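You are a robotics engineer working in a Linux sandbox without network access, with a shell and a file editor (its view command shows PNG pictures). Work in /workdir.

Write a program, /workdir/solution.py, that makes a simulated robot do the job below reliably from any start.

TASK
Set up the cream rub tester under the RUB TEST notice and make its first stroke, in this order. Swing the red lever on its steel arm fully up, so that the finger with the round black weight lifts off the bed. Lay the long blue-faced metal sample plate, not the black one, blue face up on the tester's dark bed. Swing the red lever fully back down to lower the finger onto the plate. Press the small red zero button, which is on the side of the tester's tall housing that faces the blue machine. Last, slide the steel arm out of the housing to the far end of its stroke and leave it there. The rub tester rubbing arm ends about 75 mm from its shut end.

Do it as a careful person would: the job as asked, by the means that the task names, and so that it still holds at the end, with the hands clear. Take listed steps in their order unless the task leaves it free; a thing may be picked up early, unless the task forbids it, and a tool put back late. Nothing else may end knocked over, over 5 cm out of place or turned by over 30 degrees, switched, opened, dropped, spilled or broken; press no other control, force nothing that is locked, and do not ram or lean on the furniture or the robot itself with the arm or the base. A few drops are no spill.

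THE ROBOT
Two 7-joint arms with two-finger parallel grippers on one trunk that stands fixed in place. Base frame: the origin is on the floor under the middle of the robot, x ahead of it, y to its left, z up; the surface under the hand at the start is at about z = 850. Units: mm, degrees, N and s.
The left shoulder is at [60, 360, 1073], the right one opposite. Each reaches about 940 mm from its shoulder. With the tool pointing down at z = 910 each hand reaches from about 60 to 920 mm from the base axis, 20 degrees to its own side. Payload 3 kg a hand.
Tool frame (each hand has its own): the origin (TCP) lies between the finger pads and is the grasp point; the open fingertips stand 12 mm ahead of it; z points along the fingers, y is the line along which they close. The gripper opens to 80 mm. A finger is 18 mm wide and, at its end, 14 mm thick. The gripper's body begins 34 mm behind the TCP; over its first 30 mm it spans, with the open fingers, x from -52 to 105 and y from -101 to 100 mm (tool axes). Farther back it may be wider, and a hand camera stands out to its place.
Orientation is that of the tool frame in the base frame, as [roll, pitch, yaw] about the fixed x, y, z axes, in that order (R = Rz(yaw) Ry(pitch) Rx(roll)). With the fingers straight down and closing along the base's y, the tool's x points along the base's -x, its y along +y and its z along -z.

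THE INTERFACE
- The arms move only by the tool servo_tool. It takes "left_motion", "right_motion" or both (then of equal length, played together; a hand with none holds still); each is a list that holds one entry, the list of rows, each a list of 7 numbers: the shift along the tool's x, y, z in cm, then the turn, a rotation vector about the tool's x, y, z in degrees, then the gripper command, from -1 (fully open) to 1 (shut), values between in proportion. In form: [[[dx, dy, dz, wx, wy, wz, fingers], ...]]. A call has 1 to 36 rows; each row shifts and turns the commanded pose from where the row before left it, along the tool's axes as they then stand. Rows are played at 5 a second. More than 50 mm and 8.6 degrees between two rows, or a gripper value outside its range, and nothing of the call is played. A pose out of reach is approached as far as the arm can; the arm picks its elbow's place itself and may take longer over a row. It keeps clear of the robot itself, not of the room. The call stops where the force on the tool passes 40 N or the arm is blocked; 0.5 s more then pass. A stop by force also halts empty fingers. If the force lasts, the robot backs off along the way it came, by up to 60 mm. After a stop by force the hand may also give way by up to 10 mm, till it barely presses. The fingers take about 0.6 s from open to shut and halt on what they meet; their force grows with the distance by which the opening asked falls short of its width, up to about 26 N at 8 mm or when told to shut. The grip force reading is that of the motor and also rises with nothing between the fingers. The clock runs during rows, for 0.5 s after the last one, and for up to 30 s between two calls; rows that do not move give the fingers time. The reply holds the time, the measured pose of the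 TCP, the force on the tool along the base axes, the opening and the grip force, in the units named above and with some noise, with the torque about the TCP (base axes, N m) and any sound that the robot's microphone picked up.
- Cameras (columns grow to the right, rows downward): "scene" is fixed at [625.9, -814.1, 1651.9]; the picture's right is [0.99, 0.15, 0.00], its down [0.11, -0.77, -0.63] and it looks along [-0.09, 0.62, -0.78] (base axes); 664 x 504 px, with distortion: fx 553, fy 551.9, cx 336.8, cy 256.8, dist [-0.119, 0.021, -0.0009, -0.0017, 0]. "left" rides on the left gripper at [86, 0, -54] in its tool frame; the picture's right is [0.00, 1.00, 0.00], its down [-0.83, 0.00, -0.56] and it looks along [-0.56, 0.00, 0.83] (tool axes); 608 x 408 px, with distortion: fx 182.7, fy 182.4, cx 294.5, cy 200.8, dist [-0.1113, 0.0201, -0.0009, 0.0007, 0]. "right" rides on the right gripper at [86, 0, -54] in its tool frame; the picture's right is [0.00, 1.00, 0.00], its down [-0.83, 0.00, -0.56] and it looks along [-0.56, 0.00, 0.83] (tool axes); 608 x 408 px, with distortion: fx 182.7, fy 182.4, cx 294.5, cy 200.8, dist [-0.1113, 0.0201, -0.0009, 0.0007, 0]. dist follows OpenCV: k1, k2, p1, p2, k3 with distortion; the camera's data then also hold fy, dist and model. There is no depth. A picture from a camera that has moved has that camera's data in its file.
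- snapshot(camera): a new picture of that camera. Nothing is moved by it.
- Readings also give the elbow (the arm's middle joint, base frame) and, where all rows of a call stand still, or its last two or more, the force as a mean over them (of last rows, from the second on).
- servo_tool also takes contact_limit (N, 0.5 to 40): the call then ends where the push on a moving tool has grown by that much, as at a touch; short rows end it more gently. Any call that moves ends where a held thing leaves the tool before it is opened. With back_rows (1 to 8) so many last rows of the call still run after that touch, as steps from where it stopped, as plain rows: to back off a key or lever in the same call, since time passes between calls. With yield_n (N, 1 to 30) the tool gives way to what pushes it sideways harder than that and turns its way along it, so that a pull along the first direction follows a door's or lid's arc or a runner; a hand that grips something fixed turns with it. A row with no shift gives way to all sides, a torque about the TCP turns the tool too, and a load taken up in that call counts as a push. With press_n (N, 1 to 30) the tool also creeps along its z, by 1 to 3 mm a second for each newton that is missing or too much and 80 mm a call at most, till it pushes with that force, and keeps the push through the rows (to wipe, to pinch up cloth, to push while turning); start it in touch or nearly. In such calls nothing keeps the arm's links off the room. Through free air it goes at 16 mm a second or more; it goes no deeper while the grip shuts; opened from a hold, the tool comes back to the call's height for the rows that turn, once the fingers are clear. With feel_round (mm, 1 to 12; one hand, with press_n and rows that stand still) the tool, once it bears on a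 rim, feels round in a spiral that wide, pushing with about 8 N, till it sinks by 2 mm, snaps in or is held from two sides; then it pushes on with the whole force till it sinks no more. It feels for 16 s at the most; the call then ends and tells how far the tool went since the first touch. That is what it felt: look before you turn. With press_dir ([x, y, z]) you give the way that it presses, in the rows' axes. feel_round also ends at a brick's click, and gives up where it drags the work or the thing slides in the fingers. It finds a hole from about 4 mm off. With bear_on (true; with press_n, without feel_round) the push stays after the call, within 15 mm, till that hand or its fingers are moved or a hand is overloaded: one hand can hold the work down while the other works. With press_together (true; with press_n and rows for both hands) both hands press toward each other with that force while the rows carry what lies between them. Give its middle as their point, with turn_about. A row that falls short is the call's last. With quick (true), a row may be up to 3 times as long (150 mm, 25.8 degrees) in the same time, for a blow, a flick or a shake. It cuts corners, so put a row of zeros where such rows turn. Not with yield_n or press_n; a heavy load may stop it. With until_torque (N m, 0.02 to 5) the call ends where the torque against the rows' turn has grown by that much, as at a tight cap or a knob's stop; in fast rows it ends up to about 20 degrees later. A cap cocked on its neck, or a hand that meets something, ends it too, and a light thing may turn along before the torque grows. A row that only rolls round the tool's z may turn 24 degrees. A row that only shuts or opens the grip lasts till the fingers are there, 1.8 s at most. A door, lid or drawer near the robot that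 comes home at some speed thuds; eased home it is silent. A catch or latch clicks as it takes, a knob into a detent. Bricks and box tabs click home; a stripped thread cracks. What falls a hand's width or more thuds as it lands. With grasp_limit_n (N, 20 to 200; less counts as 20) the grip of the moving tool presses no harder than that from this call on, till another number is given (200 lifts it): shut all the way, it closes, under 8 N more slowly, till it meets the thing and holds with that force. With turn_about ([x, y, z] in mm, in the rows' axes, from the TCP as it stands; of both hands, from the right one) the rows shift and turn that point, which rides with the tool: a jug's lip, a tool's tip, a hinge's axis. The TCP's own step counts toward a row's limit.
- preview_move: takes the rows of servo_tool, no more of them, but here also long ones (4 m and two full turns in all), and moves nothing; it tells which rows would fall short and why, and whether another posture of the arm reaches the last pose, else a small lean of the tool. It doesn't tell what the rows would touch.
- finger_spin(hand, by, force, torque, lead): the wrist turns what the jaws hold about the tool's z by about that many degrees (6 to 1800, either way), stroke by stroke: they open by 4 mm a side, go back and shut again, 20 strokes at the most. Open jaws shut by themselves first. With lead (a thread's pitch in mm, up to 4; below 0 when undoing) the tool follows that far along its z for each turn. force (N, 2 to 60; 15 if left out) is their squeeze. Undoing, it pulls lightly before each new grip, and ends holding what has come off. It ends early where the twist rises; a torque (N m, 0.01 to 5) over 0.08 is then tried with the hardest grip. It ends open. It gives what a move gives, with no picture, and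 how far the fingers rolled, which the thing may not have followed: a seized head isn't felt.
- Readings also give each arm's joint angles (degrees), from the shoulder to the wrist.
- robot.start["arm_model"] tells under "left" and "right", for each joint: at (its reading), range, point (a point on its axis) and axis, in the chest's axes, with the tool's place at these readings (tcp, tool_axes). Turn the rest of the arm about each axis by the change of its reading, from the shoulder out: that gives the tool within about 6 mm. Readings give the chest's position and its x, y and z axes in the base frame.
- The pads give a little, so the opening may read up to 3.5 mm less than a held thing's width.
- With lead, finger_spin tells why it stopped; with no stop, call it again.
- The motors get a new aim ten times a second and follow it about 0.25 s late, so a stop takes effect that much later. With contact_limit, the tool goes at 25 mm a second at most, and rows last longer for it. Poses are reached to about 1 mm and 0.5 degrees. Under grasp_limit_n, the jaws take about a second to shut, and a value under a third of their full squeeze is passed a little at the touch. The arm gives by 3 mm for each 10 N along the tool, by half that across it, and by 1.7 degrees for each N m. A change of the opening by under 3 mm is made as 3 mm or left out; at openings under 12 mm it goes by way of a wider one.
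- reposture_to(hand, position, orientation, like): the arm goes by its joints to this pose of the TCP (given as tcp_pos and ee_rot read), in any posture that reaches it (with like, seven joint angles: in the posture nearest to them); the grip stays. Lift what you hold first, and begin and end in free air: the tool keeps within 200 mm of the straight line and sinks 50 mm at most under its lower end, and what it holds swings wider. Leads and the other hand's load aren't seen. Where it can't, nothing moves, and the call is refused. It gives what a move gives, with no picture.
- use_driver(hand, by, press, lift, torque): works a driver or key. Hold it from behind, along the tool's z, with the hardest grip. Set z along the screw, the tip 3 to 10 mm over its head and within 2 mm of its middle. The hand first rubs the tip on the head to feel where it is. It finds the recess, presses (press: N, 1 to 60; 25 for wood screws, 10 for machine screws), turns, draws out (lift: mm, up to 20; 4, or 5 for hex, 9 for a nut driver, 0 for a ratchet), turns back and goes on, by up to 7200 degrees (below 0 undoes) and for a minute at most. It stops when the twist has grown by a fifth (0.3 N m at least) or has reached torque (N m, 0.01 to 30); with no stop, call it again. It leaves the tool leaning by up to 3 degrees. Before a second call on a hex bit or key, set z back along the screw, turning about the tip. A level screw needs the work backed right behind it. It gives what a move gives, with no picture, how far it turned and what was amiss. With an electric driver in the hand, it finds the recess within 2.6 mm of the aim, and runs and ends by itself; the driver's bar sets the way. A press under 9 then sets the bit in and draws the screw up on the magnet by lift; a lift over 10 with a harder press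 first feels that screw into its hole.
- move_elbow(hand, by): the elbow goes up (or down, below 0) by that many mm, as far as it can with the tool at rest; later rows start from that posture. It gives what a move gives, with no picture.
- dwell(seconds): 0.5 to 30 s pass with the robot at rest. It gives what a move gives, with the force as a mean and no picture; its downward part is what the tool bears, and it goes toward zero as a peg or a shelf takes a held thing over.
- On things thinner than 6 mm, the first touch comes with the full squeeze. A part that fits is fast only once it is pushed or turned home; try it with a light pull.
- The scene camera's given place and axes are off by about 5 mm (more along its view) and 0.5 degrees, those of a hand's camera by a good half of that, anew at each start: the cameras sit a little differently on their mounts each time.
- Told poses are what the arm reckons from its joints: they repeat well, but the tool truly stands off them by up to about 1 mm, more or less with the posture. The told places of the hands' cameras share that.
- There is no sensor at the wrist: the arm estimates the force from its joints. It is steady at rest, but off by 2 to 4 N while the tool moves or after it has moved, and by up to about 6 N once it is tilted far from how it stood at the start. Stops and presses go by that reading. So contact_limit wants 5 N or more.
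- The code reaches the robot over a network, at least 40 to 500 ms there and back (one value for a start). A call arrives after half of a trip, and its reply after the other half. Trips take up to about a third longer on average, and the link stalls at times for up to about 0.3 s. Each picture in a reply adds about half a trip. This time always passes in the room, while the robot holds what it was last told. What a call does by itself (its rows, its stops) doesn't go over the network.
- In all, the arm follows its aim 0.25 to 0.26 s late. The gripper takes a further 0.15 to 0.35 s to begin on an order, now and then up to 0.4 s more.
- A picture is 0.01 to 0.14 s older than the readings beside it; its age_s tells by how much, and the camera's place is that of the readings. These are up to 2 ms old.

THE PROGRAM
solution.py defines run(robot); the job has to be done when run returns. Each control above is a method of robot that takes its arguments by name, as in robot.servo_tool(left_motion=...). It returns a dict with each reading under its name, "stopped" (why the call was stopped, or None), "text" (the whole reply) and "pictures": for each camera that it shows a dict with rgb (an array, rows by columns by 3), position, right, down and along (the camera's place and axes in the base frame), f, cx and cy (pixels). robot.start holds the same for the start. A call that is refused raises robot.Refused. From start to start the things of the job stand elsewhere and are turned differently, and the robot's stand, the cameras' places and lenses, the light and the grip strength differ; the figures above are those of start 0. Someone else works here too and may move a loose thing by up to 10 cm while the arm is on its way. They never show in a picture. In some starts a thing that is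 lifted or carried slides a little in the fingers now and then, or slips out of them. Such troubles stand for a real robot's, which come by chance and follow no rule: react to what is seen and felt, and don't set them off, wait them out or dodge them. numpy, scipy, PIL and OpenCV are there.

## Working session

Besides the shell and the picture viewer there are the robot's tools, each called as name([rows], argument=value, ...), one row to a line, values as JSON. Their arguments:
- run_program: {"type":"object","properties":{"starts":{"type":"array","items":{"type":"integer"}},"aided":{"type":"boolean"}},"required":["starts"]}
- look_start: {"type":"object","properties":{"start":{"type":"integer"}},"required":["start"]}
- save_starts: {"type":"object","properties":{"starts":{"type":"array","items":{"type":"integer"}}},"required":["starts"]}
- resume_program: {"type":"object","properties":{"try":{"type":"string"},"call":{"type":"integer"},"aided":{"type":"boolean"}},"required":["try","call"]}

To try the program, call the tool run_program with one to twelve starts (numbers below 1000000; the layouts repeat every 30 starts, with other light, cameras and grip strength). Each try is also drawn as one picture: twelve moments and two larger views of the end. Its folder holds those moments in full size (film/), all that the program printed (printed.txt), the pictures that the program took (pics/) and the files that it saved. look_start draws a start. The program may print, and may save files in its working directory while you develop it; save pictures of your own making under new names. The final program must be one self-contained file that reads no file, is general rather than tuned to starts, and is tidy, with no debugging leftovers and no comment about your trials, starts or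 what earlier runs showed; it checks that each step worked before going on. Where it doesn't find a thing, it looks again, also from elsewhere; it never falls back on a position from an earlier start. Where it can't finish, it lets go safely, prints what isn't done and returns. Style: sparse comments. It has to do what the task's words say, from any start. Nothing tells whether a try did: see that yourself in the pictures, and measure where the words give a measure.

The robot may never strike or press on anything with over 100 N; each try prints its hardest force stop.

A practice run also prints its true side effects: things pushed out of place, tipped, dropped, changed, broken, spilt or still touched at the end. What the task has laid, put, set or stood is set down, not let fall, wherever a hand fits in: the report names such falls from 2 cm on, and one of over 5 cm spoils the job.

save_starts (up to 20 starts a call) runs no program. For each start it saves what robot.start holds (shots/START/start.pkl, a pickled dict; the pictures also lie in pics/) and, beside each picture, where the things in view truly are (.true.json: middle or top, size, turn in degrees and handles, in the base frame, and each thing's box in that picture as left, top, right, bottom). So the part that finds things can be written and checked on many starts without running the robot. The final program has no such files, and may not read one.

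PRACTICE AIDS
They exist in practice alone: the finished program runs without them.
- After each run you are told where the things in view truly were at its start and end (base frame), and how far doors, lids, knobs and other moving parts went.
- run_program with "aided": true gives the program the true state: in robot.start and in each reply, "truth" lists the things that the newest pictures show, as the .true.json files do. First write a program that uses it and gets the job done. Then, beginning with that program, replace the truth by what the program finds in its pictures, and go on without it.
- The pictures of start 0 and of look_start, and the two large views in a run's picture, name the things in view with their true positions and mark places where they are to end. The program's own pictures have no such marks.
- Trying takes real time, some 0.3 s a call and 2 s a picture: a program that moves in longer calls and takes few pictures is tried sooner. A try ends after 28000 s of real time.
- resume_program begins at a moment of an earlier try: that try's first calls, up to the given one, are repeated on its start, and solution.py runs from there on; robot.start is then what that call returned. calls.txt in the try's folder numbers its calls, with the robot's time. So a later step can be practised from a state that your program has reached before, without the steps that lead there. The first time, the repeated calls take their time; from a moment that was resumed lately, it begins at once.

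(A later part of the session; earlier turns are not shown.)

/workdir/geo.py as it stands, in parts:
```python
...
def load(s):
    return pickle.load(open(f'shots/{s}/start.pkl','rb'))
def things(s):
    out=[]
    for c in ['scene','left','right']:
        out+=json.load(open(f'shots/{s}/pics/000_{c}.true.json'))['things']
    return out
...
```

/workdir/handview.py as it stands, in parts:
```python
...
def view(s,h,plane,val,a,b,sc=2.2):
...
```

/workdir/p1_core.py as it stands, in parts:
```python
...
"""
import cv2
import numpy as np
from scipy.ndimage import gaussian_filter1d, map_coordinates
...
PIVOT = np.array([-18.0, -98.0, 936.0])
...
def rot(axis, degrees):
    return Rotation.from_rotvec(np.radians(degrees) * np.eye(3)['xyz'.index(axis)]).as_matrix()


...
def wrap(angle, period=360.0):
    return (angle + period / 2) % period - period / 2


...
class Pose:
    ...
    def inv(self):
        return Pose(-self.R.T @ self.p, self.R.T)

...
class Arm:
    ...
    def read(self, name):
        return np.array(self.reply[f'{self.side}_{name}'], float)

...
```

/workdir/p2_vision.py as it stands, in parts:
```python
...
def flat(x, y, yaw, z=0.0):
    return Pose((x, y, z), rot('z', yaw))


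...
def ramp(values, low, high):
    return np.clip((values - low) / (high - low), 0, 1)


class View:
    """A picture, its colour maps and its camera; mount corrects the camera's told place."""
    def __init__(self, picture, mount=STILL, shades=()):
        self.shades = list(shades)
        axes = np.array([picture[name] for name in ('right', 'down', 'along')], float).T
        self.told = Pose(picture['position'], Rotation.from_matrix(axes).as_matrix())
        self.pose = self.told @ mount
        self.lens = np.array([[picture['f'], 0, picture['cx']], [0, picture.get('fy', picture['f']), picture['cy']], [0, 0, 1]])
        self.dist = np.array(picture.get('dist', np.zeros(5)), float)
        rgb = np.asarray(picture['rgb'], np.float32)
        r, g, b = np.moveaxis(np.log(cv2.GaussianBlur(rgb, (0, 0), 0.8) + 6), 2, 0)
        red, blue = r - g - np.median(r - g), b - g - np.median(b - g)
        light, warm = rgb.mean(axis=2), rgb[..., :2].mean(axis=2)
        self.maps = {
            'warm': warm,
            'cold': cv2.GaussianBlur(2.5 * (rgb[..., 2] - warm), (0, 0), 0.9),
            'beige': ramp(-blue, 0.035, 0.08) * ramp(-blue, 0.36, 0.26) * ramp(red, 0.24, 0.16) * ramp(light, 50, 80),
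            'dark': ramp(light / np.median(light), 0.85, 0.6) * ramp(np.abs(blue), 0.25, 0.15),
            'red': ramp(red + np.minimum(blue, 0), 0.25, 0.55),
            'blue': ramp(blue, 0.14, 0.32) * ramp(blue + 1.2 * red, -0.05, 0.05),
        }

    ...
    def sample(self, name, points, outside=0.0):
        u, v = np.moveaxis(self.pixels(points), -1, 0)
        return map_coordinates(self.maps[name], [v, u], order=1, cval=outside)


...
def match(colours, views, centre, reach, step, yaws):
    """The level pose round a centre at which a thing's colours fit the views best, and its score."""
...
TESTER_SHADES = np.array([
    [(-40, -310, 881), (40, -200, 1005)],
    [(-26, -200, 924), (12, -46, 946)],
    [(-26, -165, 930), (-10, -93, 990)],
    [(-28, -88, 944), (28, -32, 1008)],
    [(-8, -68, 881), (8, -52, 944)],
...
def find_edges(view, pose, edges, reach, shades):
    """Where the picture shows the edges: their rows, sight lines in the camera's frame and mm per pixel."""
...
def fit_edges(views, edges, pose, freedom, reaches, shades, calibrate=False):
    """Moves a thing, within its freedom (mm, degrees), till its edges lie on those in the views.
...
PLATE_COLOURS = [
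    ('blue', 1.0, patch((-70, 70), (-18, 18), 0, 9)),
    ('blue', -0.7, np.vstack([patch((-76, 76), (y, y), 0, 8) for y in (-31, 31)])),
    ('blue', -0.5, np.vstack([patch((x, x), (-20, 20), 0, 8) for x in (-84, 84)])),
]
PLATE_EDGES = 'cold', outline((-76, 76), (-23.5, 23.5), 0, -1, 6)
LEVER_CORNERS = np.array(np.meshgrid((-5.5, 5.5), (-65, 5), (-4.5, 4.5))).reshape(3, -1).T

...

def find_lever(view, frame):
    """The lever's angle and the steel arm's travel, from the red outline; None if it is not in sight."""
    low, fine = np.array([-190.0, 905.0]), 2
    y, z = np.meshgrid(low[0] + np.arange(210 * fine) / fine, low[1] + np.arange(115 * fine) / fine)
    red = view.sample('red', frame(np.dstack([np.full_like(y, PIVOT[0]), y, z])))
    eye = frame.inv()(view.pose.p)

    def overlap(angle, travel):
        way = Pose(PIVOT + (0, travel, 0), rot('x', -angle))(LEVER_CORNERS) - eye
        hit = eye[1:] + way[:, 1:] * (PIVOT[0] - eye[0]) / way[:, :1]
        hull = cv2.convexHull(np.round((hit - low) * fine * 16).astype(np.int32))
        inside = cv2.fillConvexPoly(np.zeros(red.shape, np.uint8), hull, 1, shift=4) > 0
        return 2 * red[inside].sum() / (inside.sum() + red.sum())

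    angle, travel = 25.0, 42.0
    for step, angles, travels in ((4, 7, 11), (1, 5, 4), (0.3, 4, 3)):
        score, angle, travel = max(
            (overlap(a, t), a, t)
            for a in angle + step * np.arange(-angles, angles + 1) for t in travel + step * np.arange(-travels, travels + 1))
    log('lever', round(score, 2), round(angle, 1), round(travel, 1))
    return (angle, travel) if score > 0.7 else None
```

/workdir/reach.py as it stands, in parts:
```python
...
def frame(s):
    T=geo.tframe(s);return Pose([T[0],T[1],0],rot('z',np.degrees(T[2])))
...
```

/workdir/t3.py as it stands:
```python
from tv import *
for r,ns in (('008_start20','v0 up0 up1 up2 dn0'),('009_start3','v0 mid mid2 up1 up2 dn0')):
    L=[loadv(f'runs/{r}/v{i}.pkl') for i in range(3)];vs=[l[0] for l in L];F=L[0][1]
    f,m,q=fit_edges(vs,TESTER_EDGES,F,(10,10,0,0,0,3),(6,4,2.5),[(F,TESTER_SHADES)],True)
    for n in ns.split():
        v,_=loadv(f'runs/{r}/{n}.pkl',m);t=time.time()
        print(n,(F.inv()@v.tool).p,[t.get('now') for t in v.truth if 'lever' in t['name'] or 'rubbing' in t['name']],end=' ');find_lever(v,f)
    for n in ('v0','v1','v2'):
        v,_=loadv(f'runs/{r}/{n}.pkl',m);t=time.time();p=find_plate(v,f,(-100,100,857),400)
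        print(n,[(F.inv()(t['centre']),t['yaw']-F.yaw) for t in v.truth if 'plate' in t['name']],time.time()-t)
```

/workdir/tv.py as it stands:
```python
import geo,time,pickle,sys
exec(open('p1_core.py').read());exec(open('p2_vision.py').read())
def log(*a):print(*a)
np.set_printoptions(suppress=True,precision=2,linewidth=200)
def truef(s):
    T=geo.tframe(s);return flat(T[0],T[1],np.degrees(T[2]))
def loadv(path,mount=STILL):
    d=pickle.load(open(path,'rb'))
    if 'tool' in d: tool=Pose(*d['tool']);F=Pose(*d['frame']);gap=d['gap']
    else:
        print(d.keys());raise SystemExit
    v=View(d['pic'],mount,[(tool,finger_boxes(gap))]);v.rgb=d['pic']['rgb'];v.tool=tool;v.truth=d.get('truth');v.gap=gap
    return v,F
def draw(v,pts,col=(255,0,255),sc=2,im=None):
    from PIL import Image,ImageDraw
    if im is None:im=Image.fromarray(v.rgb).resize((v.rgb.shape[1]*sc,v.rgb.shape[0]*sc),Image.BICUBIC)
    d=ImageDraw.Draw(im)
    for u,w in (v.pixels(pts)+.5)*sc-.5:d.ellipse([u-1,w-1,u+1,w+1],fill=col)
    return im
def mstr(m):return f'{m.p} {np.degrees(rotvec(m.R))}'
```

View /tmp/a.png

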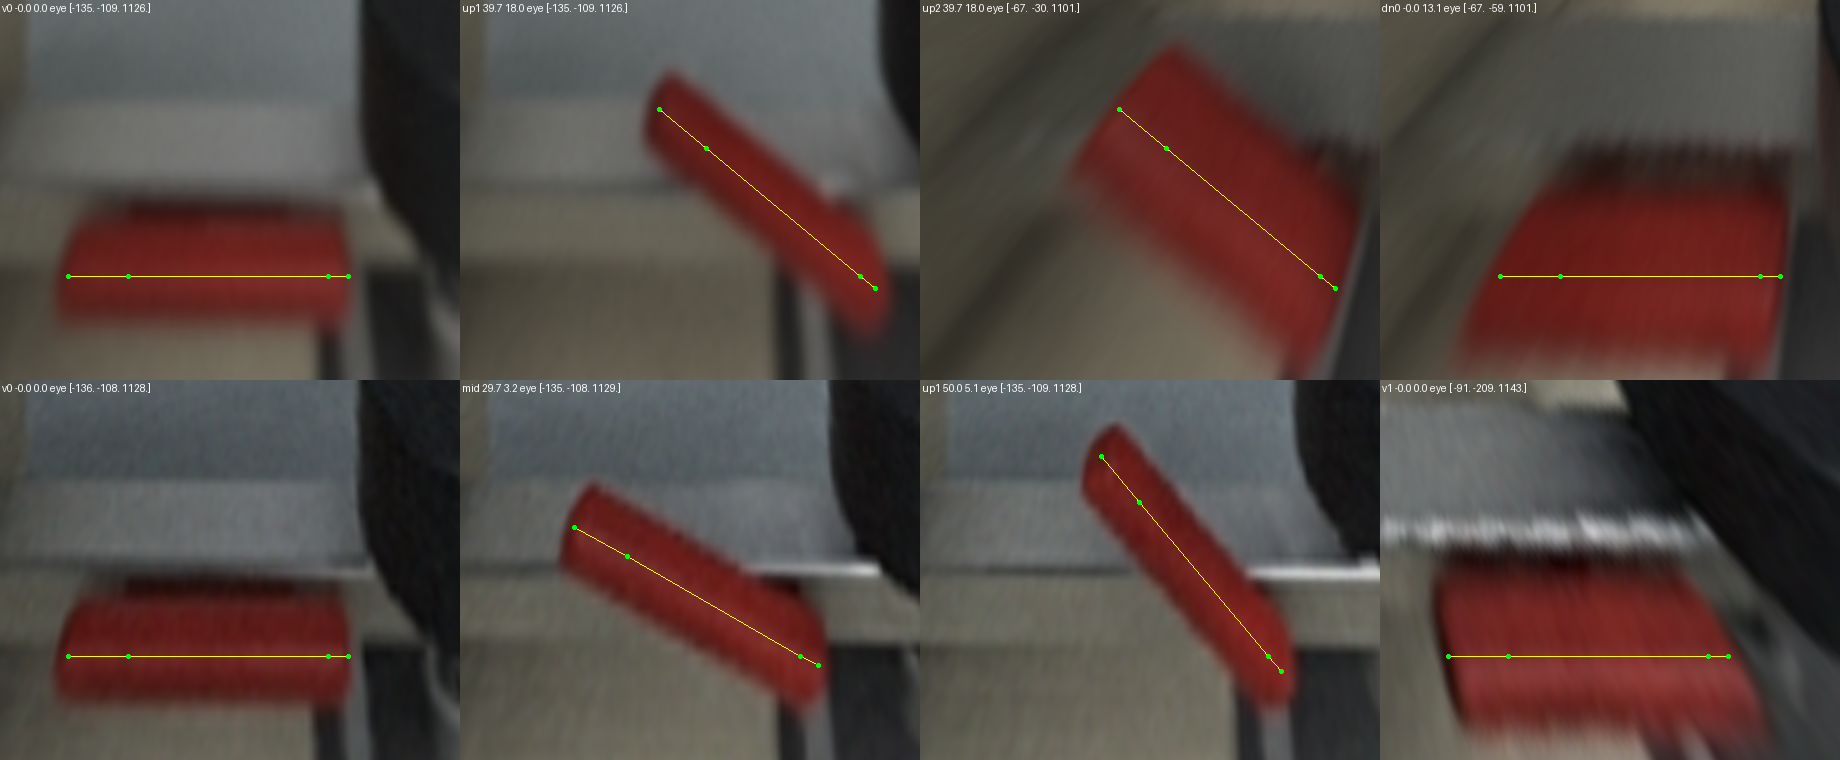

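```bash
cd /workdir && python3 - <<'E'
s=open('p2_vision.py').read()
s=s.replace("LEVER_CORNERS = np.array(np.meshgrid((-5.5, 5.5), (-65, 5), (-4.5, 4.5))).reshape(3, -1).T","LEVER_RIMS = np.array([rot('y', turn) @ (6.5, y, 0) for y in (-65, 5) for turn in range(0, 360, 20)])")
s=s.replace("""            'warm': warm,
""","""            'warm': warm,
            'hot': cv2.GaussianBlur(rgb[..., 0] - rgb[..., 1], (0, 0), 0.6),
""")
a=s.index("def find_lever");s=s[:a]+'''def find_lever(view, frame):
    """The lever's angle and the steel arm's travel, from the red outline; None if it is not in sight."""
    low, fine = np.array([-190.0, 905.0]), 2
    y, z = np.meshgrid(low[0] + np.arange(210 * fine) / fine, low[1] + np.arange(115 * fine) / fine)
    plane = frame(np.dstack([np.full_like(y, PIVOT[0]), y, z]))
    red, hot = view.sample('red', plane) > 0.5, view.sample('hot', plane)
    if red.sum() < 300 * fine ** 2:
        return None
    red = ramp(hot / np.percentile(hot[red], 75), 0.4, 0.7)
    eye = frame.inv()(view.pose.p)

    def overlap(state):
        angle, travel, rise = state
        way = Pose(PIVOT + (0, travel, rise), rot('x', -angle))(LEVER_RIMS) - eye
        hit = eye[1:] + way[:, 1:] * (PIVOT[0] - eye[0]) / way[:, :1]
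        hull = cv2.convexHull(np.round((hit - low) * fine * 16).astype(np.int32))
        inside = cv2.fillConvexPoly(np.zeros(red.shape, np.uint8), hull, 1, shift=4) > 0
        return 2 * red[inside].sum() / (inside.sum() + red.sum()) - 2e-4 * rise ** 2

    state = max(((angle, travel, 0.0) for angle in range(0, 55, 5) for travel in range(0, 90, 5)), key=overlap)
    for step in (2, 2, 1, 1, 0.5, 0.5, 0.25):
        state = max(state + step * np.array(list(product((0, -1, 1), repeat=3))), key=overlap)
    log('lever', round(overlap(state), 2), state)
    return state[:2] if overlap(state) > 0.7 else None
'''
open('p2_vision.py','w').write(s)
s=open('p1_core.py').read()
s=s.replace("import cv2\n","from itertools import product\n\nimport cv2\n")
open('p1_core.py','w').write(s)
E
python3 t3.py | grep -v "^v[012] \[(\|^plate"
cat > t5.py <<'E'
from tv import *
out=[]
for s in range(30):
    st=geo.load(s);F=truef(s)
    pl=max([t for t in geo.things(s) if t['name']=='rub sample plate'],key=lambda t:F.inv()(t['centre'])[1])
    P=flat(*pl['centre'][:2],pl['yaw'],857)
    row=[]
    for c,p in st['pictures'].items():
        v=View(p);sc,pose=match(PLATE_COLOURS,[v],F((-100,100,857)),450,4,np.arange(0,180,3))
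        pose,_,share=fit_edges([v],PLATE_EDGES,pose,(6,6,0,0,0,3),(8,4,2.5),[(F,TESTER_SHADES)])
        e=P.inv()@pose;row.append(f'{c[0]} {sc:.2f} {share:.2f} {np.linalg.norm(e.p):5.1f} {wrap(e.yaw,180):5.1f}')
        if share>.9 and np.linalg.norm(e.p)<15:
            rows,sights,scale,n=find_edges(v,pose,PLATE_EDGES,2.5,[])
            Q=pose.inv()(v.pose(sights));r=np.sum(Q*rows[:,3:6],1)
            out.append((np.median(r[rows[:,3]>0])+np.median(r[rows[:,3]<0]),np.median(r[rows[:,4]>0])+np.median(r[rows[:,4]<0])))
    print(s,' | '.join(row))
print(np.nanmedian(out,0),np.nanstd(out,0))
E
python3 t5.py
```

```text
v0 [ -49.99 -110.66 1075.2 ] [-0.0, 0.0] lever 0.94 [ 0.5  -0.25  2.  ]
up0 [ -43.84 -131.38  988.7 ] [39.8, 18.0] lever 0.96 [40.   18.    0.75]
up1 [ -50.13 -110.24 1074.7 ] [39.7, 18.0] lever 0.92 [41.75 17.75 -0.25]
up2 [ -68.17 -114.98 1049.5 ] [39.7, 18.0] lever 0.94 [42. 17.  2.]
dn0 [ -68.02 -144.25 1048.9 ] [-0.0, 13.1] lever 0.92 [ 2.  14.5  1.5]
v0 [ -50.63 -109.6  1075.6 ] [-0.0, 0.0] lever 0.95 [ 0.25 -0.25  2.  ]
mid [ -50.42 -109.39 1076.1 ] [29.7, 3.2] lever 0.95 [30.25  3.    0.75]
mid2 [ -18.03 -144.18 1040.6 ] [29.7, 3.2] lever 0.52 [55.75 64.75  0.25]
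up1 [ -49.92 -110.45 1075.1 ] [50.0, 5.1] lever 0.93 [49.75  4.    1.25]
up2 [ -19.37 -128.13 1055.1 ] [50.0, 5.1] lever 0.64 [-7.25 -7.25  1.  ]
dn0 [ -68.73 -144.39 1050.2 ] [-0.0, 3.2] lever 0.91 [-1.5   5.75  3.5 ]
0 s 0.91 1.00  19.5  -1.1 | r 0.60 0.57  32.5  -0.8 | l 0.91 0.84   2.9  -0.7
1 s 0.94 1.00  11.3  -0.0 | r 0.89 1.00   3.3  -0.5 | l 0.92 0.96   7.6  -0.4
2 s 0.95 1.00   4.2  -0.3 | r 0.89 0.94   1.6  -0.3 | l 0.91 0.74   6.7  -0.2
3 s 0.93 1.00  12.5  -1.0 | r 0.91 0.97   4.5   0.0 | l 0.94 1.00   2.7   0.0
4 s 0.92 1.00   3.3  -0.4 | r 0.93 1.00   0.3  -0.5 | l 0.92 1.00   7.3  -0.2
5 s 0.91 1.00  19.2  -0.1 | r 0.92 1.00   3.7   0.2 | l 0.94 1.00   1.3   0.3
6 s 0.90 0.93   9.4  -0.2 | r 0.88 0.62  11.5  -1.0 | l 0.92 0.94   7.3  -0.2
7 s 0.95 1.00   7.7  -0.4 | r 0.89 0.94   5.4   0.1 | l 0.92 0.94   7.2  -0.1
8 s 0.92 1.00   6.7   0.3 | r 0.93 1.00   7.4  -0.2 | l 0.93 0.94   4.1   0.4
9 s 0.93 0.99   6.0   0.0 | r 0.89 0.12   3.9  -0.5 | l 0.92 1.00   7.9   0.0
10 s 0.93 0.94   2.2   0.1 | r 0.93 0.94   8.0   0.0 | l 0.91 0.94   3.8   0.4
11 s 0.95 0.99   5.9   0.0 | r 0.88 0.95  10.2  -0.9 | l 0.92 1.00   2.5  -0.0
12 s 0.86 0.99   9.4  -0.7 | r 0.90 0.92   6.9  -0.2 | l 0.93 1.00   4.8  -0.5
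13 s 0.95 1.00   2.1   0.5 | r 0.93 0.99   3.3   0.4 | l 0.93 0.94   2.1   0.2
14 s 0.93 0.99   7.0  -0.0 | r 0.89 1.00   4.6   0.6 | l 0.88 0.99   2.4  -0.4
15 s 0.91 1.00  10.5  -0.1 | r 0.92 1.00   9.5  -0.1 | l 0.91 0.99   4.2  -0.5
16 s 0.92 1.00  15.1  -0.2 | r 0.91 1.00   5.7  -0.3 | l 0.94 1.00   4.5  -0.6
17 s 0.92 1.00  14.7  -0.6 | r 0.89 0.92   9.7  -0.7 | l 0.92 0.96   5.2  -0.7
18 s 0.95 0.98   7.3   1.3 | r 0.89 1.00   4.8   0.3 | l 0.68 0.62   1.4  -0.0
19 s 0.61 0.70   6.1  -1.3 | r 0.62 0.57   9.6  -0.8 | l 0.94 0.96   2.1  -0.5
20 s 0.93 0.94   3.7   0.4 | r 0.91 0.99   2.8  -0.1 | l 0.91 0.95   4.0   0.6
21 s 0.93 0.95   1.2  -0.5 | r 0.93 0.15  18.6  -0.7 | l 0.94 1.00   1.3  -0.6
22 s 0.91 1.00   4.1  -0.4 | r 0.84 0.89  14.4  -0.2 | l 0.95 1.00   2.5  -0.1
23 s 0.84 0.99   8.9  -0.7 | r 0.90 0.99   7.2   0.2 | l 0.93 1.00   4.5  -0.2
24 s 0.94 0.93  16.2  -0.2 | r 0.91 0.92   0.7   0.1 | l 0.94 0.99   4.6   0.3
25 s 0.95 1.00   5.6   0.7 | r 0.90 1.00  10.7  -0.1 | l 0.94 1.00   2.4   0.3
26 s 0.92 1.00  21.2  -0.1 | r 0.92 0.96   5.7  -0.7 | l 0.93 1.00   2.6  -0.6
27 s 0.58 0.55   5.2   0.1 | r 0.91 1.00   3.0  -0.2 | l 0.91 0.94   4.4  -0.0
28 s 0.89 0.96   2.1  -0.3 | r 0.32 0.38   9.4  -0.2 | l 0.94 1.00   6.0  -0.5
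29 s 0.93 1.00  14.1  -0.3 | r 0.91 0.99   4.4  -0.0 | l 0.91 0.93   5.0  -0.3
[148.89  45.92] [1.28 0.77]
numpy/_core/fromnumeric.py:3860: RuntimeWarning: Mean of empty slice.
  return _methods._mean(a, axis=axis, dtype=dtype,
numpy/_core/_methods.py:144: RuntimeWarning: invalid value encountered in scalar divide
  ret = ret.dtype.type(ret / rcount)
```

```bash
cd /workdir && sed -i 's/outline((-76, 76), (-23.5, 23.5), 0, -1, 6)/outline((-75, 75), (-22.7, 22.7), 0, -1, 6)/' p2_vision.py
python3 - <<'E'
from tv import *
for s in range(30):
    F=truef(s);seen={}
    for t in geo.things(s):
        if 'centre' in t and 'size' in t:
            p=F.inv()(t['centre'])
            if -330<p[0]<100 and -500<p[1]<620:seen[(t['name'],round(p[0]),round(p[1]))]=round(wrap(t['yaw']-F.yaw,180))
    print(s,F.p[:2].round(),[(k[0][:9],k[1],k[2],v) for k,v in sorted(seen.items(),key=lambda k:k[0][2])])
E
```

```text
0 [ 645. -110.] [('rub sampl', -220, -239, -90), ('rub sampl', -212, 301, -45)]
1 [ 795. -110.] [('rub sampl', -220, -340, -90), ('rub sampl', -130, 144, 88)]
2 [ 591. -746.] [('rub sampl', -158, 323, 68)]
3 [605. 378.] [('rub sampl', -220, -298, -90), ('rub sampl', -144, 78, 5)]
4 [ 695. -160.] [('rub sampl', -220, -292, -90), ('rub sampl', -196, 318, 4)]
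5 [ 645. -410.] [('rub sampl', -220, -271, -90), ('rub sampl', -185, 313, 86), ('shade car', -200, 500, -90)]
6 [ 645. -110.] [('rub sampl', -220, -337, -90), ('rub sampl', -166, 182, -40)]
7 [ 745. -210.] [('rub sampl', -220, -256, -90), ('rub sampl', -209, 317, 19)]
8 [ 645. -110.] [('rub sampl', -220, -106, -90), ('rub sampl', -200, 326, -56)]
9 [ 745. -110.] [('rub sampl', -220, -280, -90), ('rub sampl', -109, 200, -50)]
10 [ 795. -160.] [('rub sampl', -220, -275, -90), ('rub sampl', -139, 157, 62)]
11 [ 745. -110.] [('rub sampl', -220, -251, -90), ('rub sampl', -194, 193, -8)]
12 [ 695. -260.] [('rub sampl', -220, -237, -90), ('rub sampl', -113, 149, 35)]
13 [ 695. -160.] [('rub sampl', -220, -239, -90), ('rub sampl', -181, 52, -3)]
14 [ 745. -110.] [('rub sampl', -220, -81, -90), ('rub sampl', -172, 379, 9)]
15 [ 745. -110.] [('rub sampl', -220, -220, -90), ('rub sampl', -192, 324, 76)]
16 [ 695. -160.] [('rub sampl', -220, -199, -90), ('rub sampl', -209, 180, -59)]
17 [ 745. -110.] [('rub sampl', -220, -201, -90), ('rub sampl', -198, 215, 41)]
18 [ 645. -110.] [('rub sampl', -220, -287, -90), ('rub sampl', -210, 4, -43)]
19 [ 645. -110.] [('rub sampl', -220, -95, -90), ('rub sampl', -204, 333, -84)]
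20 [ 520. -675.] [('rub sampl', -225, 192, 63), ('shade car', -200, 500, -90)]
21 [ 745. -110.] [('rub sampl', -220, -96, -90), ('rub sampl', -182, 350, -28), ('shade car', -200, 500, -90)]
22 [ 695. -160.] [('rub sampl', -220, -285, -90), ('rub sampl', -48, 183, 16)]
23 [ 745. -110.] [('rub sampl', -220, -272, -90), ('rub sampl', -143, 62, 7)]
24 [ 745. -160.] [('rub sampl', -220, -189, -90), ('rub sampl', -130, 139, 44)]
25 [ 745. -110.] [('rub sampl', -220, -327, -90), ('rub sampl', -142, -30, -53)]
26 [ 695. -110.] [('rub sampl', -220, -266, -90), ('rub sampl', -159, 136, -41)]
27 [ 745. -210.] [('rub sampl', -220, -82, -90), ('rub sampl', -233, 329, -85), ('shade car', -200, 500, -90)]
28 [ 645. -110.] [('rub sampl', -220, -313, -90), ('rub sampl', -187, 302, 63)]
29 [ 595. -360.] [('rub sampl', -190, -140, -90), ('rub sampl', -65, 168, -22), ('shade car', -200, 500, -90)]
```

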